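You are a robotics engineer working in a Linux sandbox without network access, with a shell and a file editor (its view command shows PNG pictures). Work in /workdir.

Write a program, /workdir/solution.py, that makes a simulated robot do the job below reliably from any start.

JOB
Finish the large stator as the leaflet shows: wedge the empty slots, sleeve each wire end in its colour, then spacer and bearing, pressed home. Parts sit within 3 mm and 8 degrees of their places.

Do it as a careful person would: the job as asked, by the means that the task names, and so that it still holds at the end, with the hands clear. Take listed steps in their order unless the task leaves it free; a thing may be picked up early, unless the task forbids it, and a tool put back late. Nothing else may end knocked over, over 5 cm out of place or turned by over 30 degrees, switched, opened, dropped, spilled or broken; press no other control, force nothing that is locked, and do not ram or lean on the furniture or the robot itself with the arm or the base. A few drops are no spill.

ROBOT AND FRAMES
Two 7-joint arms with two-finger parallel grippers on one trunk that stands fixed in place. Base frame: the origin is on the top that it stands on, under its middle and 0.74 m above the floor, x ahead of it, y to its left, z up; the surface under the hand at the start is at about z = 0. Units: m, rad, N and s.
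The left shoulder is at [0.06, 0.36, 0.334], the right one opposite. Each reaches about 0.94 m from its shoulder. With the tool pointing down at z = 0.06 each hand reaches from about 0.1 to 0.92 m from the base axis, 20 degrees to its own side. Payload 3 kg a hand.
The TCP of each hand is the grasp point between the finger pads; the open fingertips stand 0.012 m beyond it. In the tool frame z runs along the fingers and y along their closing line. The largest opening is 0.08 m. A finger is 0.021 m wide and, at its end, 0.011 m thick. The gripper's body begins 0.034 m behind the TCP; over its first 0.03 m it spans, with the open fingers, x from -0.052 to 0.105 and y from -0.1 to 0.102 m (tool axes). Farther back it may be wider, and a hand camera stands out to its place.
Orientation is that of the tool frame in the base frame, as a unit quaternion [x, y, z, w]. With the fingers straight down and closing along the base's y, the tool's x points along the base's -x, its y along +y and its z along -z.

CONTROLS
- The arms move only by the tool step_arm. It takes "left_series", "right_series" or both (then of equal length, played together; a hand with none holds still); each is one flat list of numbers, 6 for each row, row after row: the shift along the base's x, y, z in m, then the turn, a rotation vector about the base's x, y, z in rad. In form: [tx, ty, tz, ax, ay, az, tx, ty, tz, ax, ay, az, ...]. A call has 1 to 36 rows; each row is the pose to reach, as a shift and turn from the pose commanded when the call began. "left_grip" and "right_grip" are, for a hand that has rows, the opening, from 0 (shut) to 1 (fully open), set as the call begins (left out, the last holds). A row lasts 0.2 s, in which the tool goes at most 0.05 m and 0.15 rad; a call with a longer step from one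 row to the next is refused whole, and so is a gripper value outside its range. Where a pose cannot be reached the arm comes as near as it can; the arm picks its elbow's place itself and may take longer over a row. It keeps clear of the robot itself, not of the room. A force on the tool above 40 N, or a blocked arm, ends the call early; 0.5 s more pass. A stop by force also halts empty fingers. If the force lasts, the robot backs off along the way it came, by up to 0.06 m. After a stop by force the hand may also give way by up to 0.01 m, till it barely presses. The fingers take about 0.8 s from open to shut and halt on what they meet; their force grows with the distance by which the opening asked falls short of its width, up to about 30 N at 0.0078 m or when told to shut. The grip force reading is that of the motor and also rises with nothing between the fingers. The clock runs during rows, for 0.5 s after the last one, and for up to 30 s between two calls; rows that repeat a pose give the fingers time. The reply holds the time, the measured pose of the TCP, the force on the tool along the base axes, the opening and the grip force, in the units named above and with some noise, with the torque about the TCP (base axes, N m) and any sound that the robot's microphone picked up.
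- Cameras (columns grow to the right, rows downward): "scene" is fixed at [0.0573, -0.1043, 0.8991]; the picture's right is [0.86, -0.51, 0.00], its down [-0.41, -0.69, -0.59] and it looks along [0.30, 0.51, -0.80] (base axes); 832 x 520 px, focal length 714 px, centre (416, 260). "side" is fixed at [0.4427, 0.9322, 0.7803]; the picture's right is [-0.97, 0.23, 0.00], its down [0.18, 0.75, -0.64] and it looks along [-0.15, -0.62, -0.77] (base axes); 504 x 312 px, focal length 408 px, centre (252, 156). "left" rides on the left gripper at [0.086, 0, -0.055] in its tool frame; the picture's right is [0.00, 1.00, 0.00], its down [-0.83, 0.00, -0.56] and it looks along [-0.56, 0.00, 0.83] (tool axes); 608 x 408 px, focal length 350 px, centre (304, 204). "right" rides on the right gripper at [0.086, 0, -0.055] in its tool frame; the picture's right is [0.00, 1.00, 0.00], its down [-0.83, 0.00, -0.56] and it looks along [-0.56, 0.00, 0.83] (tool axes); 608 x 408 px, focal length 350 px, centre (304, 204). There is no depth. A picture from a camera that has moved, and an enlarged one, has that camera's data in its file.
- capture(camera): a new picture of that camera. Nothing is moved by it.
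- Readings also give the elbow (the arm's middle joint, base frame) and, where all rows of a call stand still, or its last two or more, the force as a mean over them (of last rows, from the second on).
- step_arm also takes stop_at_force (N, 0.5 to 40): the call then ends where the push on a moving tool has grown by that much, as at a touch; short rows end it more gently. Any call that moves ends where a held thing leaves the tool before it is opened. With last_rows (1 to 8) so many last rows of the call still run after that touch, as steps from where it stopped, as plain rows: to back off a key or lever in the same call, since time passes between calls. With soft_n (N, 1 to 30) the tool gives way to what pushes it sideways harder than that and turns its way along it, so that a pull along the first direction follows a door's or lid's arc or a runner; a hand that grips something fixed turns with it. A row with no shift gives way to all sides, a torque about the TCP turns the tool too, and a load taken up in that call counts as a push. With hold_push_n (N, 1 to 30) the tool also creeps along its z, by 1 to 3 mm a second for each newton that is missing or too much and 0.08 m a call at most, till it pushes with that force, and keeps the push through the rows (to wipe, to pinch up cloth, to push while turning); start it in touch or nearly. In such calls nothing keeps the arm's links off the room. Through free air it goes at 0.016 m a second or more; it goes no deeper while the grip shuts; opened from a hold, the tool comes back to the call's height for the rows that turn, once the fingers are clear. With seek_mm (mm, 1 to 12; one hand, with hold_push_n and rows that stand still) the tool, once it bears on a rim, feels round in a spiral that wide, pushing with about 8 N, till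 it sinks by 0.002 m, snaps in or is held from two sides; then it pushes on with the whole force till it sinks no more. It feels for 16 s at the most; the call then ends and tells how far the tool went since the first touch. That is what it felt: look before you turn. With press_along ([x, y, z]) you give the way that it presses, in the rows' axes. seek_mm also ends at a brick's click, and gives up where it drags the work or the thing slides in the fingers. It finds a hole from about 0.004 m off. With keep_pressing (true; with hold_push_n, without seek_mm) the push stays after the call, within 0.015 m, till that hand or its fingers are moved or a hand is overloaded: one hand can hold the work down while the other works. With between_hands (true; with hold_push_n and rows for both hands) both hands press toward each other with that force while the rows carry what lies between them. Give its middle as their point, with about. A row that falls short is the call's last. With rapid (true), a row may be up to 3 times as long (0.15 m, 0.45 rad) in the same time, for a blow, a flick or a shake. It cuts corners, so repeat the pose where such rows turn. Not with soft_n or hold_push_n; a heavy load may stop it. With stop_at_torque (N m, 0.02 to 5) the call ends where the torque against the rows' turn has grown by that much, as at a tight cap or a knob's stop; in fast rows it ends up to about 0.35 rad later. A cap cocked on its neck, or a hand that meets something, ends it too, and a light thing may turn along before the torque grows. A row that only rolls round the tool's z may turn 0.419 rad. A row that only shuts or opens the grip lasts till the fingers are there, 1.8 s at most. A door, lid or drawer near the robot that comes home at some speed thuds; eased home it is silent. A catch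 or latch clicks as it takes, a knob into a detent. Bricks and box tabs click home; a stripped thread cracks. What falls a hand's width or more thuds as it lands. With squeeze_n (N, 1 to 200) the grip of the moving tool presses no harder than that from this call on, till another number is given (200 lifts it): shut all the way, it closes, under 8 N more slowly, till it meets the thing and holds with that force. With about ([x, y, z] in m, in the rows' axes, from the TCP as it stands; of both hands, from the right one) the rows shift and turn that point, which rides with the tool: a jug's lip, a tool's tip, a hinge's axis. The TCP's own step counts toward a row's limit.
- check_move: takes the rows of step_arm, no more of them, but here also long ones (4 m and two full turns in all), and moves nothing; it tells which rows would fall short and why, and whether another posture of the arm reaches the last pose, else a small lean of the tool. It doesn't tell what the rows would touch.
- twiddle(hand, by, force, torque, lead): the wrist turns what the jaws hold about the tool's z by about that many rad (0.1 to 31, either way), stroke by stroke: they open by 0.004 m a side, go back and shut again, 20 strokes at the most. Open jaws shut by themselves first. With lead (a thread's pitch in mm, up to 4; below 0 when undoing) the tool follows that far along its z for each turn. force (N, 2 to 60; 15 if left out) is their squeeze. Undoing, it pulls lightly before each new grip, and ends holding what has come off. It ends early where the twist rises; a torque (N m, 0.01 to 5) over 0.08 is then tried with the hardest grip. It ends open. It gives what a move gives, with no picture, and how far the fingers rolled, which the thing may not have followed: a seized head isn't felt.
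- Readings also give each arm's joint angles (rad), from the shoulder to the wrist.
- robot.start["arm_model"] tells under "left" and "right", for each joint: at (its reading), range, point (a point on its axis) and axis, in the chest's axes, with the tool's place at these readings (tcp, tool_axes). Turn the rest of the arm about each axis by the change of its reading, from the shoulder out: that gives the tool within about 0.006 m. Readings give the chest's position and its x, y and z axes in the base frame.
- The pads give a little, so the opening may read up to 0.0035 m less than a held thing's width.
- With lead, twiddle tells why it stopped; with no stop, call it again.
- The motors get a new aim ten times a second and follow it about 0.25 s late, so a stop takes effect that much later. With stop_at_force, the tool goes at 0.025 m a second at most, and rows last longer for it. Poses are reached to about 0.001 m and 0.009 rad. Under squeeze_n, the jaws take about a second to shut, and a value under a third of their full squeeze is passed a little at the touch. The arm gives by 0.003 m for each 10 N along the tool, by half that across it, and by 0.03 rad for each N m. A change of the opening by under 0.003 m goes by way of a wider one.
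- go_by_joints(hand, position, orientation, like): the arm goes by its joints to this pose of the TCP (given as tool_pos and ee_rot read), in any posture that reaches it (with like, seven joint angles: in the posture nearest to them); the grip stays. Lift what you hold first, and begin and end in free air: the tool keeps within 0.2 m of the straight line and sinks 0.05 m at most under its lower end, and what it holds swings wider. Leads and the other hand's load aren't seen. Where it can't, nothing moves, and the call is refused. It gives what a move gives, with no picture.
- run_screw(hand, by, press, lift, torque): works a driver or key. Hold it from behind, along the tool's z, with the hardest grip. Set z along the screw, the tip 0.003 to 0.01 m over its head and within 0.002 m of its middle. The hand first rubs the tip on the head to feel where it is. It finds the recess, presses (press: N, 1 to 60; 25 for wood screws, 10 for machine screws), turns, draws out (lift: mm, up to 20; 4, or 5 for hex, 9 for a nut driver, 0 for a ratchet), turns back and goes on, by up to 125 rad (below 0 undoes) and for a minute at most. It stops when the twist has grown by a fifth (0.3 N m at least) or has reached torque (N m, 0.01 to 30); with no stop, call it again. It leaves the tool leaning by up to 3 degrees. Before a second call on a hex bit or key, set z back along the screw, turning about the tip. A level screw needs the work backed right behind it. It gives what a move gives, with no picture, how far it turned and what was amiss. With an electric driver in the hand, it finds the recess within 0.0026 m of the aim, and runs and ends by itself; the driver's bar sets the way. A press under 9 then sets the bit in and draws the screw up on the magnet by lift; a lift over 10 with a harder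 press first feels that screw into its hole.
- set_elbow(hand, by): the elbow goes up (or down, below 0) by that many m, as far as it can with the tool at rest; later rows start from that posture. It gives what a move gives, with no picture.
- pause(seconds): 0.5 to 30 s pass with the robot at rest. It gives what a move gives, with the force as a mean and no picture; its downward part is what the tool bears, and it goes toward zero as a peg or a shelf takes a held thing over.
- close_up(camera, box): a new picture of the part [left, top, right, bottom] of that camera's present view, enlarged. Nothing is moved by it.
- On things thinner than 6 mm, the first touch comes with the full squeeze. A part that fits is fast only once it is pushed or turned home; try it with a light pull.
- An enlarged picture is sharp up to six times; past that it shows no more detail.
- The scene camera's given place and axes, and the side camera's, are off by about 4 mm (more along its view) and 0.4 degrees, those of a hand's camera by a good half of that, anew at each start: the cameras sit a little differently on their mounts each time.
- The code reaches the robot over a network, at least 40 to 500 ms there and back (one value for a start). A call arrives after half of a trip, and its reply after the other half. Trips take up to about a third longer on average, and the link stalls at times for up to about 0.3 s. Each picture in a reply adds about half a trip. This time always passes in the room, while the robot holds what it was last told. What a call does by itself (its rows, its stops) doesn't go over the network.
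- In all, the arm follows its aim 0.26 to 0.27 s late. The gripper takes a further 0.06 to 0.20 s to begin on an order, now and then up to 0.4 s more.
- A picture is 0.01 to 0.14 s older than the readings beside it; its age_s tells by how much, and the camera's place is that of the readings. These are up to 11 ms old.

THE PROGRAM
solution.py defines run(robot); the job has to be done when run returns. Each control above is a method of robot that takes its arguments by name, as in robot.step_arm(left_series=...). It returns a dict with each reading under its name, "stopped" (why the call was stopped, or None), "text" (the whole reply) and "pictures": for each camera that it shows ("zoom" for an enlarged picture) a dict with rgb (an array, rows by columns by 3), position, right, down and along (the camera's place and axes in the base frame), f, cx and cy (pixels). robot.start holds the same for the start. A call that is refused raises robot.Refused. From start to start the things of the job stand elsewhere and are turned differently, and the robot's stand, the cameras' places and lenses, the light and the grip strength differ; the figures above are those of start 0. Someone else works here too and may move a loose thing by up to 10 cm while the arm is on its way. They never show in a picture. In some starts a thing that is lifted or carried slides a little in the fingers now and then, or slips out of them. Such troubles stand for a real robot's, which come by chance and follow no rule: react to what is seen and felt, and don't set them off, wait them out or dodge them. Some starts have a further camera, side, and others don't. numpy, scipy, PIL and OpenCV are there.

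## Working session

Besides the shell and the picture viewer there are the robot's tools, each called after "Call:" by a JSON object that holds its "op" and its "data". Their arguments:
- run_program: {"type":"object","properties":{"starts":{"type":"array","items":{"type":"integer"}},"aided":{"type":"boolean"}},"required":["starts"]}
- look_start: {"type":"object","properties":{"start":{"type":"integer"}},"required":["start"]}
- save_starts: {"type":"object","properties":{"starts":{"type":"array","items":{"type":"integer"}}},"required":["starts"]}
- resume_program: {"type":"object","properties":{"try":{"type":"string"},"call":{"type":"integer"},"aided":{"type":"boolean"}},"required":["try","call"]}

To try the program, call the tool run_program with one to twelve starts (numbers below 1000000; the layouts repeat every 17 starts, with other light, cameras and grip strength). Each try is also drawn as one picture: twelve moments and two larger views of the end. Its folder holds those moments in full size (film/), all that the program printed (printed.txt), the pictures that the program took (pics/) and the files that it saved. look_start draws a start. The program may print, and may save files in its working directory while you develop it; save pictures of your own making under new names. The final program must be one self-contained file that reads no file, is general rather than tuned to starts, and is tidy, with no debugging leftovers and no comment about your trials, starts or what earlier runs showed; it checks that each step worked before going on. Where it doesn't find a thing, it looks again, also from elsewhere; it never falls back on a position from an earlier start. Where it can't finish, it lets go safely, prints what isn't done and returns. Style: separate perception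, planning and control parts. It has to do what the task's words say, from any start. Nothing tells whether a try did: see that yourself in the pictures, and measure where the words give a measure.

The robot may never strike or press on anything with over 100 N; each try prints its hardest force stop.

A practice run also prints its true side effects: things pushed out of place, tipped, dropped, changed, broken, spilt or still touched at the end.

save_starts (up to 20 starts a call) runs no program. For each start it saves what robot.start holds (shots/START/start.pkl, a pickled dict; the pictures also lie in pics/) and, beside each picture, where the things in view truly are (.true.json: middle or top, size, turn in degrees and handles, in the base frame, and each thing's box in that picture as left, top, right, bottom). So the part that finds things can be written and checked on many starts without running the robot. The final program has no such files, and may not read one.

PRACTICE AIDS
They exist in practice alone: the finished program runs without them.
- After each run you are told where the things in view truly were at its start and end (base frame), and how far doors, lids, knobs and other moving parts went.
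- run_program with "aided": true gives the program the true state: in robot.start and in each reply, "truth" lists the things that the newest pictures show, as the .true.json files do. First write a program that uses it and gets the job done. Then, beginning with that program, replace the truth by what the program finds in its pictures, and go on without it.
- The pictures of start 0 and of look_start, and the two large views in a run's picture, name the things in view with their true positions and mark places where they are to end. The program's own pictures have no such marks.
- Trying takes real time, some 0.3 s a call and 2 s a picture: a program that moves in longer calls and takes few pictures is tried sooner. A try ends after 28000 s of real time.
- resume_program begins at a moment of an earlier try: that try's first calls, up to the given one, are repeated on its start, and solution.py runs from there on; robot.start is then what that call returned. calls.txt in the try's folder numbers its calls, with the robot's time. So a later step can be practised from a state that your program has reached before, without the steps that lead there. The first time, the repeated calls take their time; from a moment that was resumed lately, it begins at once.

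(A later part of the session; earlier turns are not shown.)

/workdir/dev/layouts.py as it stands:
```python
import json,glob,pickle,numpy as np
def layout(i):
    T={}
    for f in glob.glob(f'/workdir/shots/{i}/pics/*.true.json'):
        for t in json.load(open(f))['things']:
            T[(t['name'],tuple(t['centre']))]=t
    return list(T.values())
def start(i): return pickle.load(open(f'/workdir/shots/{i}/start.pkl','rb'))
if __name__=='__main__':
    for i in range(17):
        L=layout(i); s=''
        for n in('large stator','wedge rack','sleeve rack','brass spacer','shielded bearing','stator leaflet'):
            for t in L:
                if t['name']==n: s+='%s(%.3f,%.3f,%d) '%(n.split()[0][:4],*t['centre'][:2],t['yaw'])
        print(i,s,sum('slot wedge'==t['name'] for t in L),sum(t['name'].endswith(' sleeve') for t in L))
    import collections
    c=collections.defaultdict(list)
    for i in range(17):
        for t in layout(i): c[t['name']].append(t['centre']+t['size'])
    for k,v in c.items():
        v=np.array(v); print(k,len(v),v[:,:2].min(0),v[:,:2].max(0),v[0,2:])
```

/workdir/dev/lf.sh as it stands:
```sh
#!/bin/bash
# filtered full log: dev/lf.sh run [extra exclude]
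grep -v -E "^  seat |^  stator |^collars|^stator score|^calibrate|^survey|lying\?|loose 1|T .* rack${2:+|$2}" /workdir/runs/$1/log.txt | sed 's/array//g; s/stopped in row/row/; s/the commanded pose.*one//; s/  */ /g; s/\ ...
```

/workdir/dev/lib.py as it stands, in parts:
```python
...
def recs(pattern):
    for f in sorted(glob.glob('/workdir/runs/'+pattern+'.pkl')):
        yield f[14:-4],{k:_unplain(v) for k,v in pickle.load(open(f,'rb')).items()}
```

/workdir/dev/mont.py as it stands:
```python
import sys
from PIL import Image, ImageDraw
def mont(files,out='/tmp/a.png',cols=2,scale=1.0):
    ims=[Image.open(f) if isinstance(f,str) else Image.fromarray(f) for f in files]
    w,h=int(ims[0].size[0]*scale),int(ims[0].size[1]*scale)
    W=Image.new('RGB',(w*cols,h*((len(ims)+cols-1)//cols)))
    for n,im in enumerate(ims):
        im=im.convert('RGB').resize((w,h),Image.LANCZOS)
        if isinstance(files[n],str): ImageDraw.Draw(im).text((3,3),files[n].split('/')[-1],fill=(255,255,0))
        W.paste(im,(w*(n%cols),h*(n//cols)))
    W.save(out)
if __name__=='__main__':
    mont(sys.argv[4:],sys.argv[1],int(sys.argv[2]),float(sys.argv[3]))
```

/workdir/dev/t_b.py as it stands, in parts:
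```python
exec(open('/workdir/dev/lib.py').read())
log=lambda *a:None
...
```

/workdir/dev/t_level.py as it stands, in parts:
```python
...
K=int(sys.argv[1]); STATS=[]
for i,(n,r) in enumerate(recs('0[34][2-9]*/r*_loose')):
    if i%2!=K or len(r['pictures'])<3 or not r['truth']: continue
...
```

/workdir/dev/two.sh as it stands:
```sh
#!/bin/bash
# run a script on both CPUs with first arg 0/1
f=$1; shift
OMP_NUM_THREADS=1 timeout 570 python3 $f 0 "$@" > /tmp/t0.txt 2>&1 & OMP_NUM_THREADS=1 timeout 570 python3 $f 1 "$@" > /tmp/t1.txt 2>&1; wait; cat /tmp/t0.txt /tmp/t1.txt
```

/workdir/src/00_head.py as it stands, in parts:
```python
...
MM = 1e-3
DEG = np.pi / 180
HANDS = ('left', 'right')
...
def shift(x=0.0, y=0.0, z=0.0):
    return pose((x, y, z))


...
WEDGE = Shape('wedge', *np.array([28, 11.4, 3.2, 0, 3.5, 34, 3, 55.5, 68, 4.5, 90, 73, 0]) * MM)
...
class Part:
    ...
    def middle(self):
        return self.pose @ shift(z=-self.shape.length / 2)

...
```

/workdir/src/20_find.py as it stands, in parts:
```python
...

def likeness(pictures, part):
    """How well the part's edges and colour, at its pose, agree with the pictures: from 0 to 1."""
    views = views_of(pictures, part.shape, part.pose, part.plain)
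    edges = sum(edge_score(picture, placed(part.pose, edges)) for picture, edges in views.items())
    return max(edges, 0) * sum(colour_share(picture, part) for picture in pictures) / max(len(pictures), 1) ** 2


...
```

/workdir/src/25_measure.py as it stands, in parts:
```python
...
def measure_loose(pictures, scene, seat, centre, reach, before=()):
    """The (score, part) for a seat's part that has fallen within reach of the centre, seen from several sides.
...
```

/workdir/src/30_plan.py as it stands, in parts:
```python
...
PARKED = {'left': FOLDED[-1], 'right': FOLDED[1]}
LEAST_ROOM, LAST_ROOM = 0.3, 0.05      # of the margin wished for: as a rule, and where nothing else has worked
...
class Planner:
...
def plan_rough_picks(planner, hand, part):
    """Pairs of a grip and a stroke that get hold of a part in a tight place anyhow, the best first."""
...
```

Call:
{"op": "run_program", "data": {"starts": [2,6,8,11,12,15], "aided": true}}

```text
start 2: the program ran to its end; ended at 761 s after 234 calls; force stops 0; side effects: none; picture: runs/048_start2/film.png
truly, at the start (base frame, m): red sleeve middle [0.386, 0.192, 0.03], turned -102.0 degrees; yellow sleeve middle [0.37, 0.113, 0.03], turned -102.0 degrees; blue sleeve middle [0.394, 0.231, 0.03], turned -102.0 degrees; black sleeve middle [0.378, 0.152, 0.03], turned -102.0 degrees; slot wedge middle [0.286, 0.617, 0.02], turned -80.0 degrees; slot wedge middle [0.293, 0.577, 0.02], turned -80.0 degrees; slot wedge middle [0.3, 0.538, 0.02], turned -80.0 degrees; slot wedge middle [0.307, 0.499, 0.02], turned -80.0 degrees; brass spacer middle [0.449, 0.543, 0.006], turned -64.0 degrees; shielded bearing middle [0.297, 0.165, 0.005], turned -20.0 degrees; large stator middle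 [0.36, 0.37, 0.061], turned -90.0 degrees; upper motor cover middle [0.415, -0.055, 0.021], turned -70.0 degrees; sleeve rack middle [0.382, 0.172, 0.014], turned -102.0 degrees; stator leaflet middle [0.611, 0.42, 0.133], turned -86.0 degrees; wedge rack middle [0.297, 0.558, 0.008], turned -80.0 degrees; ceiling fan motor leaflet middle [0.637, -0.28, 0.133], turned -90.0 degrees
truly, at the end (base frame, m): red sleeve middle [0.386, 0.192, 0.03], turned -102.0 degrees; yellow sleeve middle [0.369, 0.113, 0.03], turned -102.0 degrees; blue sleeve middle [0.394, 0.231, 0.03], turned -102.0 degrees; black sleeve middle [0.404, 0.29, 0.016], turned -83.0 degrees; slot wedge middle [0.343, 0.508, 0.002], turned -85.0 degrees; slot wedge middle [0.293, 0.578, 0.02], turned -80.0 degrees; slot wedge middle [0.3, 0.538, 0.02], turned -80.0 degrees; slot wedge middle [0.307, 0.499, 0.02], turned -80.0 degrees; brass spacer middle [0.449, 0.543, 0.006], turned -64.0 degrees; shielded bearing middle [0.297, 0.165, 0.005], turned -20.0 degrees; yellow screwdriver middle [0.505, -0.332, 0.083], turned -90.0 degrees; folded blue shorts middle [0.33, 0.883, 0.024], turned -89.0 degrees; folded grey shorts middle [0.324, 0.874, 0.008], turned -91.0 degrees; cover screw middle [0.505, -0.295, 0.041], turned -90.0 degrees
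wedge at 90 degrees: forced
wedge at 90 degrees: neither hand can bring the part there
wedge at 90 degrees: neither hand can bring the part there
wedge at 90 degrees: neither hand can bring the part there
wedge at 90 degrees: neither hand can bring the part there
wedge at 90 degrees: neither hand can bring the part there
black sleeve: forced
Not done: wedge at 90 degrees, black sleeve, brass spacer

start 6: the program ran to its end; ended at 863 s after 248 calls; force stops 0; side effects: none; picture: runs/048_start6/film.png
truly, at the start (base frame, m): red sleeve middle [0.277, -0.061, 0.03], turned -100.0 degrees; yellow sleeve middle [0.263, -0.139, 0.03], turned -100.0 degrees; blue sleeve middle [0.284, -0.021, 0.03], turned -100.0 degrees; black sleeve middle [0.27, -0.1, 0.03], turned -100.0 degrees; slot wedge middle [0.346, 0.384, 0.02], turned -110.0 degrees; slot wedge middle [0.332, 0.346, 0.02], turned -110.0 degrees; slot wedge middle [0.318, 0.308, 0.02], turned -110.0 degrees; slot wedge middle [0.304, 0.271, 0.02], turned -110.0 degrees; brass spacer middle [0.415, 0.2, 0.006], turned -56.0 degrees; shielded bearing middle [0.396, -0.054, 0.005], turned -134.0 degrees; stator leaflet middle [0.564, 0.139, 0.133], turned -88.0 degrees; large stator middle [0.31, 0.12, 0.061], turned -90.0 degrees; wedge rack middle [0.325, 0.327, 0.008], turned -110.0 degrees; folded blue shorts middle [0.28, 0.633, 0.024], turned -89.0 degrees; sleeve rack middle [0.274, -0.08, 0.014], turned -100.0 degrees; folded grey shorts middle [0.274, 0.624, 0.008], turned -91.0 degrees
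truly, at the end (base frame, m): red sleeve middle [0.277, -0.061, 0.03], turned -100.0 degrees; yellow sleeve middle [0.263, -0.139, 0.03], turned -100.0 degrees; blue sleeve middle [0.284, -0.021, 0.03], turned -100.0 degrees; black sleeve middle [0.27, -0.1, 0.03], turned -100.0 degrees; slot wedge middle [0.382, 0.119, 0.006], turned 154.0 degrees; slot wedge middle [0.332, 0.346, 0.02], turned -110.0 degrees; slot wedge middle [0.318, 0.308, 0.02], turned -110.0 degrees; slot wedge middle [0.304, 0.271, 0.02], turned -110.0 degrees; brass spacer middle [0.415, 0.2, 0.006], turned -56.0 degrees; shielded bearing middle [0.396, -0.054, 0.005], turned -134.0 degrees; yellow screwdriver middle [0.455, -0.582, 0.083], turned -90.0 degrees
wedge at 270 degrees: forced
wedge at 270 degrees: neither hand can bring the part there
wedge at 270 degrees: neither hand can bring the part there
wedge at 270 degrees: neither hand can bring the part there
wedge at 270 degrees: something is in the way (stopped in row 25 (left hand): the force on the tool changed by as much as was asked; the commanded pose now lies on the row's line, as far along as the tool got)
wedge at 270 degrees: something is in the way (stopped in row 24 (left hand): the force on the tool changed by as much as was asked; the commanded pose now lies on the row's line, as far along as the tool got)
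wedge at 270 degrees: neither hand can bring the part there
Not done: wedge at 270 degrees, blue sleeve, brass spacer

start 8: the program ran to its end; ended at 898 s after 369 calls; force stops 0; side effects: none; picture: runs/048_start8/film.png
truly, at the start (base frame, m): red sleeve middle [0.286, -0.002, 0.03], turned -84.0 degrees; yellow sleeve middle [0.294, -0.081, 0.03], turned -84.0 degrees; blue sleeve middle [0.282, 0.038, 0.03], turned -84.0 degrees; black sleeve middle [0.29, -0.041, 0.03], turned -84.0 degrees; slot wedge middle [0.304, 0.46, 0.02], turned -94.0 degrees; slot wedge middle [0.301, 0.42, 0.02], turned -94.0 degrees; slot wedge middle [0.299, 0.38, 0.02], turned -94.0 degrees; slot wedge middle [0.296, 0.34, 0.02], turned -94.0 degrees; brass spacer middle [0.353, 0.012, 0.006], turned 69.0 degrees; shielded bearing middle [0.469, 0.077, 0.005], turned -8.0 degrees; stator leaflet middle [0.636, 0.133, 0.133], turned -90.0 degrees; folded blue shorts middle [0.33, 0.683, 0.024], turned -89.0 degrees; folded grey shorts middle [0.324, 0.674, 0.008], turned -91.0 degrees; wedge rack middle [0.3, 0.4, 0.008], turned -94.0 degrees; large stator middle [0.36, 0.17, 0.061], turned -90.0 degrees; sleeve rack middle [0.288, -0.021, 0.014], turned -84.0 degrees
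truly, at the end (base frame, m): red sleeve middle [0.286, -0.002, 0.03], turned -84.0 degrees; yellow sleeve middle [0.294, -0.081, 0.03], turned -84.0 degrees; blue sleeve middle [0.385, 0.144, 0.094], turned -168.0 degrees; black sleeve middle [0.29, -0.041, 0.03], turned -84.0 degrees; slot wedge middle [0.36, 0.114, 0.059], turned 90.0 degrees; slot wedge middle [0.301, 0.42, 0.02], turned -94.0 degrees; slot wedge middle [0.299, 0.38, 0.02], turned -94.0 degrees; slot wedge middle [0.296, 0.34, 0.02], turned -94.0 degrees; brass spacer middle [0.365, 0.129, 0.08], turned 99.0 degrees; shielded bearing middle [0.469, 0.077, 0.005], turned -8.0 degrees; yellow screwdriver middle [0.505, -0.532, 0.083], turned -90.0 degrees; cover screw middle [0.505, -0.435, 0.041], turned -90.0 degrees; folded blue shorts middle [0.33, 0.683, 0.024], turned -89.0 degrees
wedge at 270 degrees: forced
wedge at 270 degrees: the part slipped out of the fingers
blue sleeve: forced
blue sleeve: something is in the way (stopped in row 11 (left hand): the force on the tool changed by as much as was asked; the commanded pose now lies on the row's line, as far along as the tool got)
blue sleeve: something is in the way (stopped in row 10 (left hand): the force on the tool changed by as much as was asked; the commanded pose now lies on the row's line, as far along as the tool got)
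blue sleeve: something is in the way (stopped in row 9 (left hand): the force on the tool changed by as much as was asked; the commanded pose now lies on the row's line, as far along as the tool got)
brass spacer: forced
Not done: brass spacer

start 11: the program ran to its end; ended at 548 s after 176 calls; force stops 0; side effects: none; picture: runs/048_start11/film.png
truly, at the start (base frame, m): red sleeve middle [0.186, -0.079, 0.03], turned -60.0 degrees; yellow sleeve middle [0.226, -0.148, 0.03], turned -60.0 degrees; blue sleeve middle [0.166, -0.044, 0.03], turned -60.0 degrees; black sleeve middle [0.206, -0.113, 0.03], turned -60.0 degrees; slot wedge middle [0.283, 0.373, 0.02], turned -78.0 degrees; slot wedge middle [0.292, 0.334, 0.02], turned -78.0 degrees; slot wedge middle [0.301, 0.295, 0.02], turned -78.0 degrees; slot wedge middle [0.309, 0.256, 0.02], turned -78.0 degrees; brass spacer middle [0.371, 0.29, 0.006], turned 90.0 degrees; shielded bearing middle [0.294, -0.034, 0.005], turned 100.0 degrees; stator leaflet middle [0.578, 0.045, 0.133], turned -86.0 degrees; wedge rack middle [0.296, 0.315, 0.008], turned -78.0 degrees; large stator middle [0.31, 0.12, 0.061], turned -90.0 degrees; folded blue shorts middle [0.28, 0.633, 0.024], turned -89.0 degrees; folded grey shorts middle [0.274, 0.624, 0.008], turned -91.0 degrees
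truly, at the end (base frame, m): red sleeve middle [0.186, -0.078, 0.03], turned -60.0 degrees; yellow sleeve middle [0.283, 0.04, 0.008], turned 3.0 degrees; blue sleeve middle [0.166, -0.044, 0.03], turned -60.0 degrees; black sleeve middle [0.207, -0.113, 0.03], turned -60.0 degrees; slot wedge middle [0.292, 0.334, 0.02], turned -78.0 degrees; slot wedge middle [0.32, 0.131, 0.067], turned -43.0 degrees; slot wedge middle [0.309, 0.256, 0.02], turned -78.0 degrees; brass spacer middle [0.371, 0.29, 0.006], turned 90.0 degrees; shielded bearing middle [0.294, -0.034, 0.005], turned 100.0 degrees; yellow screwdriver middle [0.455, -0.582, 0.083], turned -90.0 degrees
wedge at 270 degrees: forced
wedge at 270 degrees: neither hand can bring the part there
wedge at 270 degrees: neither hand can bring the part there
wedge at 270 degrees: neither hand can bring the part there
wedge at 270 degrees: neither hand can bring the part there
wedge at 270 degrees: neither hand can bring the part there
yellow sleeve: forced
Not done: wedge at 270 degrees, yellow sleeve, brass spacer

start 12: the program ran to its end; ended at 1180 s after 407 calls; force stops 0; side effects: none; picture: runs/048_start12/film.png
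truly, at the start (base frame, m): red sleeve middle [0.299, 0.273, 0.03], turned -75.0 degrees; yellow sleeve middle [0.32, 0.195, 0.03], turned -75.0 degrees; blue sleeve middle [0.289, 0.311, 0.03], turned -75.0 degrees; black sleeve middle [0.31, 0.234, 0.03], turned -75.0 degrees; slot wedge middle [0.175, 0.663, 0.02], turned -66.0 degrees; slot wedge middle [0.192, 0.627, 0.02], turned -66.0 degrees; slot wedge middle [0.208, 0.59, 0.02], turned -66.0 degrees; slot wedge middle [0.225, 0.554, 0.02], turned -66.0 degrees; brass spacer middle [0.455, 0.516, 0.006], turned -2.0 degrees; shielded bearing middle [0.223, 0.456, 0.005], turned 8.0 degrees; ceiling fan motor leaflet middle [0.637, -0.18, 0.133], turned -90.0 degrees; cover screw middle [0.505, -0.135, 0.041], turned -90.0 degrees; upper motor cover middle [0.415, 0.045, 0.021], turned -70.0 degrees; yellow screwdriver middle [0.505, -0.232, 0.083], turned -90.0 degrees; cover screw middle [0.505, -0.165, 0.041], turned -90.0 degrees; wedge rack middle [0.2, 0.609, 0.008], turned -66.0 degrees
truly, at the end (base frame, m): red sleeve middle [0.299, 0.273, 0.03], turned -75.0 degrees; yellow sleeve middle [0.335, 0.444, 0.094], turned 141.0 degrees; blue sleeve middle [0.289, 0.311, 0.03], turned -75.0 degrees; black sleeve middle [0.31, 0.234, 0.03], turned -75.0 degrees; slot wedge middle [0.36, 0.414, 0.059], turned 90.0 degrees; slot wedge middle [0.192, 0.627, 0.02], turned -66.0 degrees; slot wedge middle [0.208, 0.59, 0.02], turned -66.0 degrees; slot wedge middle [0.225, 0.554, 0.02], turned -66.0 degrees; brass spacer middle [0.36, 0.47, 0.083], turned 178.0 degrees; shielded bearing middle [0.223, 0.456, 0.005], turned 8.0 degrees; yellow screwdriver middle [0.505, -0.232, 0.083], turned -90.0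 degrees; wound stator middle [0.45, -0.39, 0.061], turned -90.0 degrees; folded blue shorts middle [0.33, 0.983, 0.024], turned -89.0 degrees
wedge at 270 degrees: forced
wedge at 270 degrees: there is no clear way for the arm
yellow sleeve: forced
yellow sleeve: the arm gets to no place from where to see the stator
brass spacer: forced
The stator is finished.

start 15: the program ran to its end; ended at 1076 s after 313 calls; force stops 0; side effects: none; picture: runs/048_start15/film.png
truly, at the start (base frame, m): yellow sleeve middle [0.172, -0.039, 0.03], turned -114.0 degrees; blue sleeve middle [0.222, 0.07, 0.03], turned -114.0 degrees; slot wedge middle [0.313, 0.385, 0.02], turned -117.0 degrees; slot wedge middle [0.294, 0.349, 0.02], turned -117.0 degrees; slot wedge middle [0.276, 0.314, 0.02], turned -117.0 degrees; slot wedge middle [0.258, 0.278, 0.02], turned -117.0 degrees; brass spacer middle [0.384, 0.294, 0.006], turned -140.0 degrees; shielded bearing middle [0.296, 0.042, 0.005], turned -40.0 degrees; stator leaflet middle [0.566, 0.158, 0.133], turned -81.0 degrees; wedge rack middle [0.285, 0.332, 0.008], turned -117.0 degrees; large stator middle [0.36, 0.17, 0.061], turned -90.0 degrees; upper motor cover middle [0.415, -0.255, 0.021], turned -70.0 degrees; folded blue shorts middle [0.33, 0.683, 0.024], turned -89.0 degrees
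truly, at the end (base frame, m): red sleeve middle [0.205, 0.033, 0.03], turned -114.0 degrees; yellow sleeve middle [0.172, -0.039, 0.03], turned -114.0 degrees; blue sleeve middle [0.222, 0.07, 0.03], turned -114.0 degrees; black sleeve middle [0.189, -0.003, 0.03], turned -114.0 degrees; slot wedge middle [0.291, 0.216, 0.002], turned 74.0 degrees; slot wedge middle [0.294, 0.349, 0.02], turned -117.0 degrees; slot wedge middle [0.276, 0.314, 0.02], turned -117.0 degrees; slot wedge middle [0.258, 0.278, 0.02], turned -117.0 degrees; brass spacer middle [0.384, 0.294, 0.006], turned -140.0 degrees; shielded bearing middle [0.296, 0.042, 0.005], turned -40.0 degrees; yellow screwdriver middle [0.505, -0.532, 0.083], turned -90.0 degrees; cover screw middle [0.505, -0.435, 0.041], turned -90.0 degrees; folded blue shorts middle [0.33, 0.683, 0.024], turned -89.0 degrees
wedge at 270 degrees: forced
wedge at 270 degrees: neither hand can bring the part there
wedge at 270 degrees: neither hand can bring the part there
wedge at 270 degrees: the grip missed
wedge at 270 degrees: the grip missed
wedge at 270 degrees: the grip missed
wedge at 270 degrees: the grip missed
Not done: wedge at 270 degrees, yellow sleeve, brass spacer
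```

```bash
cd /workdir; for s in 2 6 11 15; do echo == $s; W=200 dev/lf.sh 048_start$s '^  held|pose-aim|TRUE-est|^  entry|^  down|refused|other posture|aside|loose 4 .* 0.0'; done
```

```text
== 2
STRESS {'white': 1, 'black': 1, 'brass': 1}
 wedge at 90 degrees left 1.85 tilt 12 12 w 3 t 42.2
 part white 0.92 1.0 [1.25 -1.09 -0.] [0.1 -0.32 -0.04]
 pick err [0.01 -0.26 -0.32] False [-0.6 0.1 0.3]
 part white 0.93 1.0 [0.2 -0.04 -0.25] [-0.05 -0.02 0.13]
 width 0.0019 [0.6 0.1 -0.9]
FORCED DROP white [0.342 0.517 0.18]
 HEARD heard: thud t 90.6
 T slot wedge [0.343, 0.508, 0.002] -85.0 90
SETBACK wedge at 90 degrees forced t 91.7 tcp [0.342 0.517 0.18] w 0.0498
 guesses [(0.93, 'L', ([0.343, 0.509])), (0.46, 'U', ([0.344, 0.498])), (0.35, 'L', ([0.349, 0.505])), (0.28, 'L', ([0.079, 0.281]))]
 loose 3 white 0.83 settled 0.84 [0.343 0.508 0.003] axis [0.12 -0.99 0.11] y [-0.94 -0.15 -0.32]
 T slot wedge [0.343, 0.508, 0.002] -85.0 90
SETBACK wedge at 90 degrees neither hand can bring the part there t 172.3 tcp [0.365 0.471 0.18] w 0.0798
 guesses [(0.92, 'L', ([0.342, 0.509])), (0.44, 'L', ([0.4, 0.251])), (0.44, 'U', ([0.344, 0.495])), (0.4, 'L', ([0.419, 0.312]))]
 loose 3 white 0.84 settled 0.85 [0.342 0.509 0.002] axis [0.1 -0.99 0.03] y [-0.94 -0.1 -0.32]
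 T slot wedge [0.343, 0.508, 0.002] -85.0 90
SETBACK wedge at 90 degrees neither hand can bring the part there t 286.3 tcp [0.364 0.471 0.18] w 0.0798
 guesses [(0.93, 'L', ([0.342, 0.51])), (0.59, 'U', ([0.343, 0.508])), (0.45, 'U', ([0.344, 0.499])), (0.36, 'L', ([0.419, 0.232]))]
 loose 3 white 0.86 settled 0.86 [0.343 0.508 0.004] axis [0.1 -0.99 0.07] y [0.93 0.12 0.34]
 T slot wedge [0.343, 0.508, 0.002] -85.0 90
SETBACK wedge at 90 degrees neither hand can bring the part there t 405.9 tcp [0.364 0.472 0.18] w 0.0798
 guesses [(0.93, 'L', ([0.343, 0.509])), (0.61, 'U', ([0.344, 0.508])), (0.54, 'L', ([0.404, 0.294])), (0.43, 'U', ([0.345, 0.498]))]
 loose 3 white 0.83 settled 0.87 [0.343 0.508 0.003] axis [0.12 -0.99 0.1] y [-0.94 -0.14 -0.32]
 T slot wedge [0.343, 0.508, 0.002] -85.0 90
SETBACK wedge at 90 degrees neither hand can bring the part there t 520.3 tcp [0.365 0.472 0.18] w 0.0798
 guesses [(0.92, 'L', ([0.342, 0.509])), (0.6, 'U', ([0.343, 0.508])), (0.46, 'L', ([0.404, 0.294])), (0.44, 'U', ([0.344, 0.492]))]
 loose 3 white 0.85 settled 0.86 [0.342 0.509 0.002] axis [0.1 -0.99 0.05] y [0.94 0.11 0.32]
 T slot wedge [0.343, 0.508, 0.002] -85.0 90
SETBACK wedge at 90 degrees neither hand can bring the part there t 647.2 tcp [0.364 0.471 0.18] w 0.0798
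 black sleeve left 1.0 tilt 0 0 w 7 t 721.9
 part black 0.72 0.86 [-0.59 -0.81 -0.] [1.34 -0.5 -0.]
 pick err [0.34 0.28 -0.2] False [-0.2 -0.1 0.]
 part black 0.67 0.86 [0.1 0.07 -0.14] [0.05 0.04 0.]
 width 0.0059 [0.6 0.2 0.1]
FORCED DROP black [0.404 0.29 0.181]
 HEARD heard: thud t 754.4
 T slot wedge [0.343, 0.508, 0.002] -85.0 90
SETBACK black sleeve forced t 755.5 tcp [0.404 0.29 0.181] w 0.0498
END ['wedge at 90 degrees', 'black sleeve', 'brass spacer'] t 760.7
== 6
STRESS {'white': 1, 'blue': 1, 'brass': 1}
 wedge at 270 degrees left 1.77 tilt 18 18 w 3 t 45.3
 part white 0.91 1.0 [0.01 0.36 -0.] [-0.09 -0.22 -0.07]
 pick err [0.04 0.17 -0.86] False [0.5 -0.1 -0.5]
 part white 0.92 1.0 [-0.19 0.05 0.38] [-0.09 -0.23 -0.27]
 width 0.002 [-0.5 -1. -0.8]
FORCED DROP white [0.339 0.121 0.181]
 HEARD heard: thud t 98.7
 T slot wedge [0.382, 0.119, 0.006] 154.0 90
SETBACK wedge at 270 degrees forced t 99.9 tcp [0.34 0.121 0.181] w 0.0498
 guesses [(0.82, 'L', ([0.382, 0.117])), (0.58, 'U', ([0.409, -0.045])), (0.54, 'L', ([0.29, 0.252])), (0.46, 'U', ([0.386, 0.13]))]
 loose 3 white 0.79 settled 0.0 [0.383 0.118 0.007] axis [-0.39 -0.85 -0.35] y [-0.26 -0.26 0.93]
 T slot wedge [0.382, 0.119, 0.006] 154.0 90
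SETBACK wedge at 270 degrees neither hand can bring the part there t 178.1 tcp [0.359 0.079 0.18] w 0.0798
 guesses [(0.84, 'L', ([0.383, 0.119])), (0.6, 'U', ([0.379, 0.116])), (0.52, 'L', ([0.299, 0.249])), (0.4, 'U', ([0.41, -0.042]))]
 loose 3 white 0.75 settled 0.06 [0.383 0.12 0.014] axis [0.35 0.85 0.39] y [-0.29 -0.29 0.91]
 T slot wedge [0.382, 0.119, 0.006] 154.0 90
SETBACK wedge at 270 degrees neither hand can bring the part there t 295.0 tcp [0.362 0.081 0.18] w 0.0798
 guesses [(0.84, 'L', ([0.383, 0.117])), (0.58, 'U', ([0.379, 0.116])), (0.55, 'L', ([0.29, 0.253])), (0.53, 'U', ([0.41, -0.041]))]
 loose 3 white 0.75 settled 0.0 [0.383 0.119 0.006] axis [-0.39 -0.61 0.69] y [0.24 0.66 0.71]
 T slot wedge [0.382, 0.119, 0.006] 154.0 90
SETBACK wedge at 270 degrees neither hand can bring the part there t 418.2 tcp [0.361 0.079 0.18] w 0.0798
 guesses [(0.83, 'L', ([0.382, 0.117])), (0.58, 'U', ([0.38, 0.116])), (0.56, 'U', ([0.41, -0.042])), (0.55, 'U', ([0.382, -0.044]))]
 loose 3 white 0.77 settled 0.0 [0.383 0.118 0.007] axis [-0.37 -0.86 -0.34] y [-0.28 -0.25 0.93]
 T slot wedge [0.382, 0.119, 0.006] 154.0 90
RELOCATE wedge at 270 degrees left 15.22 tilt 33 33 w 28 t 523.8
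SETBACK wedge at 270 degrees something is in the way (row 25 (left hand): the force on the tool changed by as much as was asked; the commanded pose now lies on the row's line, as far along as the tool
 guesses [(0.83, 'L', ([0.383, 0.118])), (0.6, 'U', ([0.38, 0.116])), (0.57, 'L', ([0.293, 0.252])), (0.53, 'U', ([0.411, -0.042]))]
 loose 3 white 0.73 settled 0.0 [0.383 0.117 0.007] axis [-0.35 -0.87 -0.34] y [-0.29 -0.25 0.92]
 T slot wedge [0.382, 0.119, 0.006] 154.0 90
RELOCATE wedge at 270 degrees left 15.66 tilt 34 34 w 28 t 666.1
SETBACK wedge at 270 degrees something is in the way (row 24 (left hand): the force on the tool changed by as much as was asked; the commanded pose now lies on the row's line, as far along as the tool
 guesses [(0.81, 'L', ([0.382, 0.118])), (0.58, 'U', ([0.381, -0.043])), (0.57, 'U', ([0.379, 0.116])), (0.54, 'U', ([0.41, -0.044]))]
 loose 3 white 0.79 settled 0.0 [0.383 0.118 0.007] axis [-0.38 -0.86 -0.35] y [-0.25 -0.27 0.93]
 T slot wedge [0.382, 0.119, 0.006] 154.0 90
SETBACK wedge at 270 degrees neither hand can bring the part there t 807.9 tcp [0.36 0.079 0.18] w 0.0796
END ['wedge at 270 degrees', 'blue sleeve', 'brass spacer'] t 862.5
== 11
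STRESS {'white': 1, 'yellow': 1, 'brass': 1}
 wedge at 270 degrees left 2.89 tilt 30 30 w 11 t 40.2
 part white 0.93 1.0 [-0.13 -0.1 -0.] [0.07 -0.07 0.07]
 pick err [0.51 -0.44 0.36] False [0.8 -0.1 -0.6]
 part white 0.93 1.0 [0.01 -0.43 -1.35] [0.25 0.1 0.02]
 width 0.0101 [-0.6 -0.4 -0.1]
FORCED DROP white [0.325 0.163 0.188]
 T slot wedge [0.32, 0.131, 0.067] -41.0 90
SETBACK wedge at 270 degrees forced t 92.6 tcp [0.325 0.163 0.188] w 0.0502
 T slot wedge [0.32, 0.131, 0.067] -41.0 90
SETBACK wedge at 270 degrees neither hand can bring the part there t 122.9 tcp [0.318 0.113 0.188] w 0.08
 T slot wedge [0.32, 0.131, 0.067] -41.0 90
SETBACK wedge at 270 degrees neither hand can bring the part there t 192.9 tcp [0.318 0.113 0.188] w 0.08
 T slot wedge [0.32, 0.131, 0.067] -41.0 90
SETBACK wedge at 270 degrees neither hand can bring the part there t 266.2 tcp [0.318 0.113 0.188] w 0.08
 T slot wedge [0.32, 0.131, 0.067] -41.0 90
SETBACK wedge at 270 degrees neither hand can bring the part there t 345.6 tcp [0.317 0.113 0.188] w 0.08
 T slot wedge [0.32, 0.131, 0.067] -41.0 90
SETBACK wedge at 270 degrees neither hand can bring the part there t 426.5 tcp [0.318 0.113 0.188] w 0.08
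 yellow sleeve left 0.51 tilt 0 0 w 7 t 504.4
 part yellow 0.78 1.0 [-1.99 -0.71 0.] [-1.54 -0.41 -0.]
 pick err [0.29 0.74 0.2] False [-0.1 0.3 0.8]
 part yellow 0.69 1.0 [-0.15 0.13 0.06] [-0.28 -0.29 0.01]
 width 0.006 [0.7 -0.1 0.2]
FORCED DROP yellow [0.287 0.056 0.186]
 HEARD heard: thud t 535.6
 T yellow sleeve [0.283, 0.04, 0.008] 3.0 108
 T slot wedge [0.32, 0.131, 0.067] -43.0 90
SETBACK yellow sleeve forced t 536.6 tcp [0.287 0.056 0.186] w 0.0495
END ['wedge at 270 degrees', 'yellow sleeve', 'brass spacer'] t 547.8
== 15
STRESS {'white': 1, 'yellow': 1, 'brass': 1}
 wedge at 270 degrees left 2.78 tilt 30 30 w 11 t 45.3
 part white 0.89 1.0 [0.28 0.44 -0.] [-0.16 -0.15 0.03]
 pick err [-0.29 -0.27 0.16] False [0.1 0.1 -1.]
 part white 0.87 1.0 [-0.1 -0.05 0.3] [-0.1 0.22 -0.03]
 width 0.01 [0.1 -0.1 0.]
FORCED DROP white [0.368 0.225 0.181]
 HEARD heard: thud t 104.3
 T slot wedge [0.289, 0.214, 0.002] 133.0 90
SETBACK wedge at 270 degrees forced t 105.6 tcp [0.368 0.225 0.181] w 0.0503
 guesses [(0.95, 'L', ([0.289, 0.214])), (0.47, 'L', ([0.293, 0.212])), (0.41, 'L', ([0.401, 0.246])), (0.41, 'U', ([0.297, 0.227]))]
 loose 3 white 0.85 settled 0.78 [0.289 0.214 0.003] axis [0.3 0.95 -0.05] y [0.94 -0.29 0.15]
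 T slot wedge [0.289, 0.214, 0.002] 133.0 90
SETBACK wedge at 270 degrees neither hand can bring the part there t 188.4 tcp [0.297 0.17 0.18] w 0.08
 guesses [(0.95, 'L', ([0.288, 0.214])), (0.62, 'L', ([0.379, 0.245])), (0.6, 'L', ([0.396, 0.246])), (0.5, 'L', ([0.292, 0.213]))]
 loose 3 white 0.82 settled 0.83 [0.289 0.214 0.003] axis [0.31 0.95 -0.07] y [-0.87 0.31 0.37]
 T slot wedge [0.289, 0.214, 0.002] 133.0 90
SETBACK wedge at 270 degrees neither hand can bring the part there t 308.5 tcp [0.295 0.171 0.18] w 0.08
 guesses [(0.95, 'L', ([0.289, 0.214])), (0.65, 'L', ([0.403, 0.246])), (0.45, 'L', ([0.286, 0.215])), (0.41, 'U', ([0.297, 0.227]))]
 loose 3 white 0.85 settled 0.83 [0.289 0.214 0.002] axis [0.29 0.96 -0.02] y [0.95 -0.28 0.16]
 T slot wedge [0.289, 0.214, 0.002] 133.0 90
RELOCATE wedge at 270 degrees right 18.01 tilt -26 -26 w 28 side t 438.0
 part white 0.82 1.0 [0.23 0.29 -0.] [-0. 0. -0.04]
 pick err [-0.76 0.05 3.1] True [-0.4 -0.9 0.2]
 part white 0.77 1.0 [-0.26 0.07 0.2] [0. 0. 0.58]
 width 0.0 [-0.3 -0.2 -0.4]
SETBACK wedge at 270 degrees the grip missed t 538.8 tcp [0.288 0.214 0.018] w 0.0382
 guesses [(0.95, 'L', ([0.29, 0.215])), (0.43, 'L', ([0.287, 0.216])), (0.42, 'L', ([0.368, 0.246])), (0.41, 'U', ([0.298, 0.228]))]
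 loose 3 white 0.96 settled 0.91 [0.29 0.216 0.003] axis [0.28 0.96 0.03] y [-0.89 0.25 0.39]
 T slot wedge [0.291, 0.216, 0.002] 74.0 90
RELOCATE wedge at 270 degrees right 18.8 tilt -27 -27 w 28 side t 639.9
 part white 0.82 1.0 [-0.14 0.21 -0.01] [0. 0. 0.17]
 pick err [-1.18 0.31 3.35] True [-0.5 -1.2 0.]
 part white 0.79 1.0 [0. 0.01 -0.01] [0. 0. 0.33]
 width 0.0 [0. 0. -0.3]
SETBACK wedge at 270 degrees the grip missed t 712.2 tcp [0.29 0.216 0.019] w 0.038
 guesses [(0.95, 'L', ([0.29, 0.216])), (0.57, 'L', ([0.403, 0.247])), (0.52, 'L', ([0.397, 0.248])), (0.49, 'L', ([0.294, 0.215]))]
 loose 3 white 0.95 settled 0.92 [0.291 0.216 0.003] axis [0.27 0.96 0.04] y [-0.89 0.24 0.38]
 T slot wedge [0.291, 0.216, 0.002] 74.0 90
RELOCATE wedge at 270 degrees right 22.05 tilt -27 -27 w 28 side t 819.1
 part white 0.81 1.0 [0.52 -0.06 0.] [0. 0. -0.36]
 pick err [-0.5 -0.03 4.27] True [-0.4 0.6 1.2]
 part white 0.79 1.0 [-0.31 0.11 0.3] [0. 0. 0.33]
 width 0.0002 [0.1 0.5 0.1]
SETBACK wedge at 270 degrees the grip missed t 890.9 tcp [0.29 0.215 0.02] w 0.038
 guesses [(0.95, 'L', ([0.29, 0.216])), (0.65, 'L', ([0.372, 0.246])), (0.61, 'L', ([0.382, 0.246])), (0.54, 'L', ([0.404, 0.246]))]
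 loose 3 white 0.96 settled 0.93 [0.291 0.216 0.002] axis [0.28 0.96 0.01] y [-0.89 0.26 0.38]
 T slot wedge [0.291, 0.216, 0.002] 74.0 90
RELOCATE wedge at 270 degrees right 21.22 tilt -26 -26 w 28 side t 996.5
 part white 0.81 1.0 [0.1 0.29 -0.] [0. 0. -0.11]
 pick err [-0.46 -0.02 3.65] True [1. 0.3 0.9]
 part white 0.78 1.0 [-0.1 -0. -0.01] [0. 0. 1.01]
 width 0.0001 [0.3 -0.1 0.5]
SETBACK wedge at 270 degrees the grip missed t 1066.6 tcp [0.29 0.216 0.019] w 0.0383
END ['wedge at 270 degrees', 'yellow sleeve', 'brass spacer'] t 1075.8
```

```bash
cd /workdir; for s in 8 12; do echo == $s; W=200 dev/lf.sh 048_start$s '^  held|pose-aim|TRUE-est|^  entry|^  down|refused|other posture|aside|loose 4 .* 0.0|^  part|^  width'; done
```

```text
== 8
STRESS {'white': 1, 'blue': 1, 'brass': 1}
 wedge at 270 degrees left 2.46 tilt 18 18 w 3 t 46.3
 pick err [-0.07 -0.38 -0.16] False [-0.1 0.8 -0.4]
FORCED DROP white [0.385 0.261 0.184]
 HEARD heard: thud t 100.0
 T slot wedge [0.387, 0.252, 0.005] -90.0 72
SETBACK wedge at 270 degrees forced t 101.1 tcp [0.384 0.261 0.184] w 0.0501
 guesses [(0.96, 'L', ([0.387, 0.252])), (0.55, 'L', ([0.383, 0.254])), (0.29, 'U', ([0.404, 0.236])), (0.21, 'L', ([0.069, 0.28]))]
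 loose 3 white 0.89 settled 0.64 [0.387 0.252 0.006] axis [-0.04 -0.91 0.41] y [-1. 0.07 0.07]
 T slot wedge [0.387, 0.252, 0.005] -90.0 72
RELOCATE wedge at 270 degrees left 7.9 tilt 38 38 w 11 t 180.5
 pick err [0.2 -0.21 0.06] False [-0.8 -0.1 -0.1]
 put err [0.55 -0.22 -4.13] [-0.3 -0.1 0.9]
 wedge at 270 degrees left 5.55 tilt 35 -55 w 11 side t 254.7
 pick err [0.33 -0.17 -0.05] True [-1.8 -0.2 1.2]
 STOP row 7 (left hand): the held thing left the tool; [0.415 -0.028 0.151] [0.416 -0.028 0.18]
SETBACK wedge at 270 degrees the part slipped out of the fingers t 279.8 tcp [0.415 -0.028 0.151] w 0.0004
 guesses [(0.93, 'L', ([0.378, -0.045])), (0.41, 'U', ([0.373, -0.035])), (0.38, 'L', ([0.317, 0.333])), (0.32, 'L', ([0.374, -0.043]))]
 loose 3 white 0.91 settled 0.87 [0.378 -0.044 0.003] axis [0.56 0.83 0.01] y [0.79 -0.53 -0.31]
 T slot wedge [0.379, -0.044, 0.002] -9.0 90
 wedge at 270 degrees left 4.59 tilt 40 -50 w 11 side t 364.4
 pick err [-0.2 0.31 0.06] True [-0.3 -0.1 -0.3]
 blue sleeve left 0.3 tilt 0 0 w 7 t 426.2
 pick err [-0.08 0.46 -0.] False [-0.5 -0.4 0.]
FORCED DROP blue [0.368 0.12 0.18]
 HEARD heard: thud t 449.6
 T blue sleeve [0.403, -0.139, 0.003] -172.0 90
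SETBACK blue sleeve forced t 450.7 tcp [0.368 0.12 0.18] w 0.0498
 guesses [(0.66, 'L', ([0.401, -0.141])), (0.44, 'U', ([0.403, -0.134])), (0.44, 'U', ([0.403, -0.134])), (0.11, 'L', ([0.4, -0.13]))]
 loose 3 blue 0.68 settled 0.65 [0.403 -0.139 0.004] axis [0.14 -0.99 -0.01] y [0.99 0.14 -0.03]
 T blue sleeve [0.403, -0.139, 0.003] -172.0 90
 blue sleeve left 3.85 tilt 45 -45 w 7 side t 521.1
SETBACK blue sleeve something is in the way (row 11 (left hand): the force on the tool changed by as much as was asked; the commanded pose now lies on the row's line, as far along as the tool got) t 5
 guesses [(0.63, 'L', ([0.403, -0.139])), (0.45, 'U', ([0.404, -0.133])), (0.43, 'U', ([0.403, -0.132])), (0.08, 'L', ([0.401, -0.127]))]
 loose 3 blue 0.7 settled 0.67 [0.402 -0.139 0.004] axis [0.15 -0.99 0.] y [0.99 0.15 0.01]
 T blue sleeve [0.403, -0.139, 0.003] -172.0 90
 blue sleeve left 5.19 tilt 45 -45 w 7 side t 611.5
SETBACK blue sleeve something is in the way (row 10 (left hand): the force on the tool changed by as much as was asked; the commanded pose now lies on the row's line, as far along as the tool got) t 6
 guesses [(0.65, 'L', ([0.403, -0.139])), (0.42, 'U', ([0.403, -0.132])), (0.37, 'U', ([0.402, -0.131])), (0.16, 'L', ([0.402, -0.13]))]
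 loose 3 blue 0.71 settled 0.67 [0.403 -0.139 0.004] axis [0.15 -0.99 -0.] y [0.99 0.15 -0.03]
 T blue sleeve [0.403, -0.139, 0.003] -172.0 90
 blue sleeve left 4.83 tilt -25 65 w 7 side t 708.0
SETBACK blue sleeve something is in the way (row 9 (left hand): the force on the tool changed by as much as was asked; the commanded pose now lies on the row's line, as far along as the tool got) t 72
 guesses [(0.62, 'L', ([0.403, -0.14])), (0.44, 'U', ([0.403, -0.133])), (0.42, 'U', ([0.402, -0.132])), (0.11, 'L', ([0.405, -0.151]))]
 loose 3 blue 0.71 settled 0.67 [0.403 -0.139 0.004] axis [0.14 -0.99 -0.01] y [0.99 0.14 0.01]
 T blue sleeve [0.403, -0.139, 0.003] -172.0 90
 blue sleeve left 5.17 tilt -20 70 w 7 side t 807.1
 pick err [0.17 0.03 -0.07] True [0.2 -0.1 0.2]
 brass spacer left 0.6 tilt 0 0 w 22 t 861.3
 pick err [-0.12 -0.03 -0.3] False [-0.6 1.1 0.6]
FORCED DROP brass [0.365 0.129 0.183]
SETBACK brass spacer forced t 889.7 tcp [0.365 0.13 0.183] w 0.0504
END ['brass spacer'] t 897.4
== 12
STRESS {'white': 1, 'yellow': 1, 'brass': 1}
 wedge at 270 degrees left 1.7 tilt 18 18 w 3 t 53.3
 pick err [0.08 -0.11 0.04] False [-0.3 -0.8 -0.1]
FORCED DROP white [0.233 0.629 0.179]
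 HEARD heard: thud t 109.8
 T slot wedge [0.236, 0.624, 0.002] 65.0 90
SETBACK wedge at 270 degrees forced t 111.2 tcp [0.233 0.629 0.179] w 0.0506
 guesses [(0.91, 'L', ([0.235, 0.625])), (0.68, 'U', ([0.238, 0.617])), (0.42, 'U', ([0.092, 0.427])), (0.0, 'L', ([0.245, 0.621]))]
 loose 3 white 0.93 settled 0.91 [0.235 0.624 0.002] axis [0.34 -0.94 0.07] y [-0.92 -0.35 -0.19]
 T slot wedge [0.236, 0.624, 0.002] 65.0 90
RELOCATE wedge at 270 degrees left 7.9 tilt 4 4 w 28 side t 198.2
 pick err [0.42 -0.02 0.25] True [0.8 0.1 0.]
 put err [0.41 -0.07 -2.35] [-0.1 -0.7 0.5]
 wedge at 270 degrees left 5.45 tilt 45 -45 w 11 side t 274.6
 pick err [0.24 -0.49 -0.11] True [0.2 -0.1 0.3]
 no route left [-0.524, 0.155, -0.126, 2.325, -0.503, 1.321, -0.463] [-1.526, 1.365, 1.778, 2.828, -1.542, 2.193, -3.468]
SETBACK wedge at 270 degrees there is no clear way for the arm t 302.1 tcp [0.318 0.668 0.18] w 0.0103
 put err [0.25 -0.24 -2.41] [-0.5 -0.4 1.4]
 guesses [(0.85, 'L', ([0.259, 0.67])), (0.85, 'L', ([0.259, 0.672])), (0.84, 'L', ([0.26, 0.667])), (0.32, 'U', ([0.092, 0.425]))]
 loose 3 white 0.88 settled 0.88 [0.26 0.67 0.002] axis [0.99 -0.15 0.02] y [0.15 0.95 -0.26]
 T slot wedge [0.26, 0.67, 0.002] -7.0 90
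 wedge at 270 degrees left 6.43 tilt 40 -50 w 11 side t 425.2
 pick err [0.07 -0.07 0.06] True [-0.2 0.2 0.6]
 yellow sleeve left 1.82 tilt 18 18 w 7 t 492.1
 pick err [0.35 0.45 0.04] False [0.2 0.6 0.5]
FORCED DROP yellow [0.352 0.379 0.18]
 HEARD heard: thud t 525.4
 T yellow sleeve [0.346, 0.376, 0.003] -73.0 90
SETBACK yellow sleeve forced t 526.8 tcp [0.352 0.378 0.18] w 0.0497
 guesses [(0.7, 'L', ([0.347, 0.376])), (0.04, 'L', ([0.337, 0.376])), (0.0, 'L', ([0.357, 0.387]))]
 loose 3 yellow 0.71 settled 0.73 [0.347 0.376 0.004] axis [-0.96 -0.29 -0.01] y [0.29 -0.96 0.04]
 T yellow sleeve [0.346, 0.376, 0.003] -73.0 90
RELOCATE yellow sleeve right 9.9 tilt -20 -20 w 32 side t 606.7
SETBACK yellow sleeve the arm gets to no place from where to see the stator t 640.0 tcp [0.342 0.371 0.281] w 0.0799
 guesses [(0.72, 'L', ([0.347, 0.375])), (0.0, 'L', ([0.354, 0.389])), (0.0, 'L', ([0.321, 0.374]))]
 loose 3 yellow 0.74 settled 0.73 [0.347 0.376 0.003] axis [-0.96 -0.28 -0.] y [0.28 -0.96 -0.04]
 T yellow sleeve [0.346, 0.376, 0.003] -73.0 90
RELOCATE yellow sleeve left 10.94 tilt -21 -21 w 32 side t 732.1
 pick err [0.29 0.25 -0.18] True [-1.3 -0.4 0.2]
 put err [0.03 0.44 -2.38] [0.2 0.8 -0.8]
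 yellow sleeve left 4.44 tilt 45 -45 w 7 side t 811.6
 pick err [-0. -0.4 -0.] True [-0.4 0.1 0.2]
RELOCATE brass spacer left 3.78 tilt 8 8 w 22 t 870.6
 pick err [-0.3 0.26 0.19] False [0.1 0. 0.4]
 put err [0.68 0.74 -1.91] [-0.4 0.6 0.2]
 brass spacer left 1.3 tilt 0 0 w 22 t 948.0
 pick err [0.71 0.62 -0.3] False [0.5 0.8 0.3]
FORCED DROP brass [0.393 0.408 0.181]
 HEARD heard: thud t 974.8
 T brass spacer [0.477, 0.214, 0.006] 68.0 180
SETBACK brass spacer forced t 976.1 tcp [0.393 0.408 0.181] w 0.0497
 guesses [(0.96, 'U', ([0.477, 0.211])), (0.4, 'U', ([0.316, 0.402])), (0.39, 'U', ([0.409, 0.402])), (0.34, 'L', ([0.218, 0.541]))]
 loose 3 brass 0.85 settled 0.82 [0.477 0.214 0.006] axis [-0. -0. 1.] y [-0. 1. 0.]
 T brass spacer [0.477, 0.214, 0.006] 68.0 180
 brass spacer left 1.14 tilt 6 6 w 22 t 1061.9
 pick err [0.27 -0.27 -0.13] False [0.7 -0.3 0.1]
press brass spacer -0.03 True False tilt 0
END [] t 1179.7
```

```bash
cd /workdir; for f in runs/0[2-4]*/log.txt; do grep -H -A14 "slipped out" $f | grep -E "slipped out|  loose 3|T slot|T .*sleeve|T brass|T shiel" | head -3 | sed 's/array//g; s/  */ /g; s/runs.//; s/log.txt.//' | cut -c1-150; done; grep -l "left the tool" runs/04[23]*/* 2>/dev/null | head; grep -h -B1 -A1 "left the tool" runs/04[23]*/calls.txt | cut -c1-250 | head -20
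```

```text
035_start28/SETBACK wedge at 270 degrees the part slipped out of the fingers t 276.1 tcp [0.314 0.136 0.174] w 0.0001
035_start28/ loose 3 white [0.94, 0.83] 1.0 [0.299 0.202 0.002] axis [-0.99 -0.11 -0.04] y [-0.11 0.99 0.02] False
035_start28/ T slot wedge [0.299, 0.202, 0.002] 60.0 90
035_start44/SETBACK brass spacer the part slipped out of the fingers t 539.4 tcp [0.191 0.263 0.18 ] w 0.0001
039_start50/SETBACK wedge at 0 degrees the part slipped out of the fingers t 139.6 tcp [0.36 0.138 0.196] w 0.0
040_start8/SETBACK the part slipped out of the fingers
045_start3/SETBACK steel bearing the part slipped out of the fingers t 483.9 tcp [0.323 0.37 0.18 ] w 0.0001
045_start3/ loose 3 steel 0.86 settled 0.86 [0.283 0.372 0.005] axis [-0. 0.02 1. ] y [-0.01 1. -0.02]
045_start3/ T shielded bearing [0.283, 0.372, 0.005] 126.0 180
046_start8/SETBACK brass spacer the part slipped out of the fingers t 101.1 tcp [0.352 0.012 0.175] w 0.0
047_start5/SETBACK brass spacer the part slipped out of the fingers t 911.3 tcp [0.472 0.256 0.135] w 0.0
048_start8/SETBACK wedge at 270 degrees the part slipped out of the fingers t 279.8 tcp [ 0.415 -0.028 0.151] w 0.0004
048_start8/ loose 3 white 0.91 settled 0.87 [ 0.378 -0.044 0.003] axis [0.56 0.83 0.01] y [ 0.79 -0.53 -0.31]
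048_start8/ T slot wedge [0.379, -0.044, 0.002] -9.0 90
runs/042_start69/solution.py
runs/042_start70/solution.py
runs/042_start71/solution.py
runs/042_start72/solution.py
runs/042_start73/solution.py
runs/042_start74/solution.py
runs/043_start75/solution.py
runs/043_start76/solution.py
runs/043_start77/solution.py
runs/043_start78/solution.py
```

```bash
cd /workdir; cat > dev/t_c.py <<'EOF'
exec(open('/workdir/dev/lib.py').read())
log=lambda *a:None
for run in ['048_start2','048_start6','048_start15','047_start0'][int(sys.argv[1])::2]:
    for n,r in recs(run+'/r*_loose'):
        sc=r['scene']; g=r['guess']; seat=[s for s in sc.seats if s.colour=='white'][0]
        s,part=measure_loose(r['pictures'],sc,seat,g.middle[:3,3],np.array([12,12,16])*MM)
        if s>.7: break
    for empty in (False,True):
      for room in (LEAST_ROOM,LAST_ROOM):
        sc2=replace(sc,parts=[p for p in sc.parts if not(empty and p.shape is WEDGE)]+[part])
        if empty: sc2.parts+= [replace(p,pose=shift(z=-.018)@p.pose) for p in sc.parts if p.shape is WEDGE]
        pl=Planner(start(int(run.split('start')[1])),sc2); pl.postures.update(left=np.array([0,-.7,0,2.5,0,1.2,0]),right=PARKED['right']); pl.least_room=room
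        print(run,'empty' if empty else 'full',room,part.leaning,{h:[(round(g.cost+p.cost,1),round(g.width*1e3),round(np.arcsin(p.low[2,0])/DEG)) for g,p in plan_rough_picks(pl,h,part)[:1]] for h in HANDS},flush=True)
EOF
dev/two.sh dev/t_c.py; cat dev/t_rake.py | head -60
```

```text
048_start2 full 0.3 False {'left': [], 'right': []}
048_start2 full 0.05 False {'left': [(11.4, 28, 51)], 'right': []}
048_start2 empty 0.3 False {'left': [], 'right': []}
048_start2 empty 0.05 False {'left': [(11.4, 28, 51)], 'right': []}
048_start15 full 0.3 False {'left': [], 'right': []}
048_start15 full 0.05 False {'left': [], 'right': [(10.6, 28, -26)]}
048_start15 empty 0.3 False {'left': [(11.5, 28, -32)], 'right': [(10.0, 28, -31)]}
048_start15 empty 0.05 False {'left': [(12.7, 28, 38)], 'right': [(9.3, 28, 38)]}
048_start6 full 0.3 True {'left': [], 'right': []}
048_start6 full 0.05 True {'left': [], 'right': []}
048_start6 empty 0.3 True {'left': [], 'right': []}
048_start6 empty 0.05 True {'left': [], 'right': []}
047_start0 full 0.3 True {'left': [], 'right': []}
047_start0 full 0.05 True {'left': [], 'right': []}
047_start0 empty 0.3 True {'left': [], 'right': []}
047_start0 empty 0.05 True {'left': [], 'right': []}
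exec(open('/workdir/dev/cases.py').read())
NONE=[3,6,23,25,27,32,35,45,49,52,53,54,59,66,67,76,106]
k=int(sys.argv[1])
for n,(d,pl,sc,part,seat) in enumerate(cases()):
    if n not in NONE[k::2]: continue
    t0=time.time(); out=[]; pl.least_room=LAST_ROOM
    for h in HANDS:
        for g,s in plan_rough_picks(pl,h,part)[:1]:
            m=g.held@shift(z=-part.shape.length/2)
            out.append((h,'w%.0f o%.0f'%(g.width*1e3,g.opening*1e3),(m[:3,3]*1e3).round(),'tilt %.0f'%(np.arcsin(s.low[2,0])/DEG),'len-to-closing %.0f'%(np.arccos(abs(m[1,2]))/DEG),round(g.cost,1),round(s.cost,1)))
    print(n,d,out,'%.0fs'%(time.time()-t0),flush=True)
```

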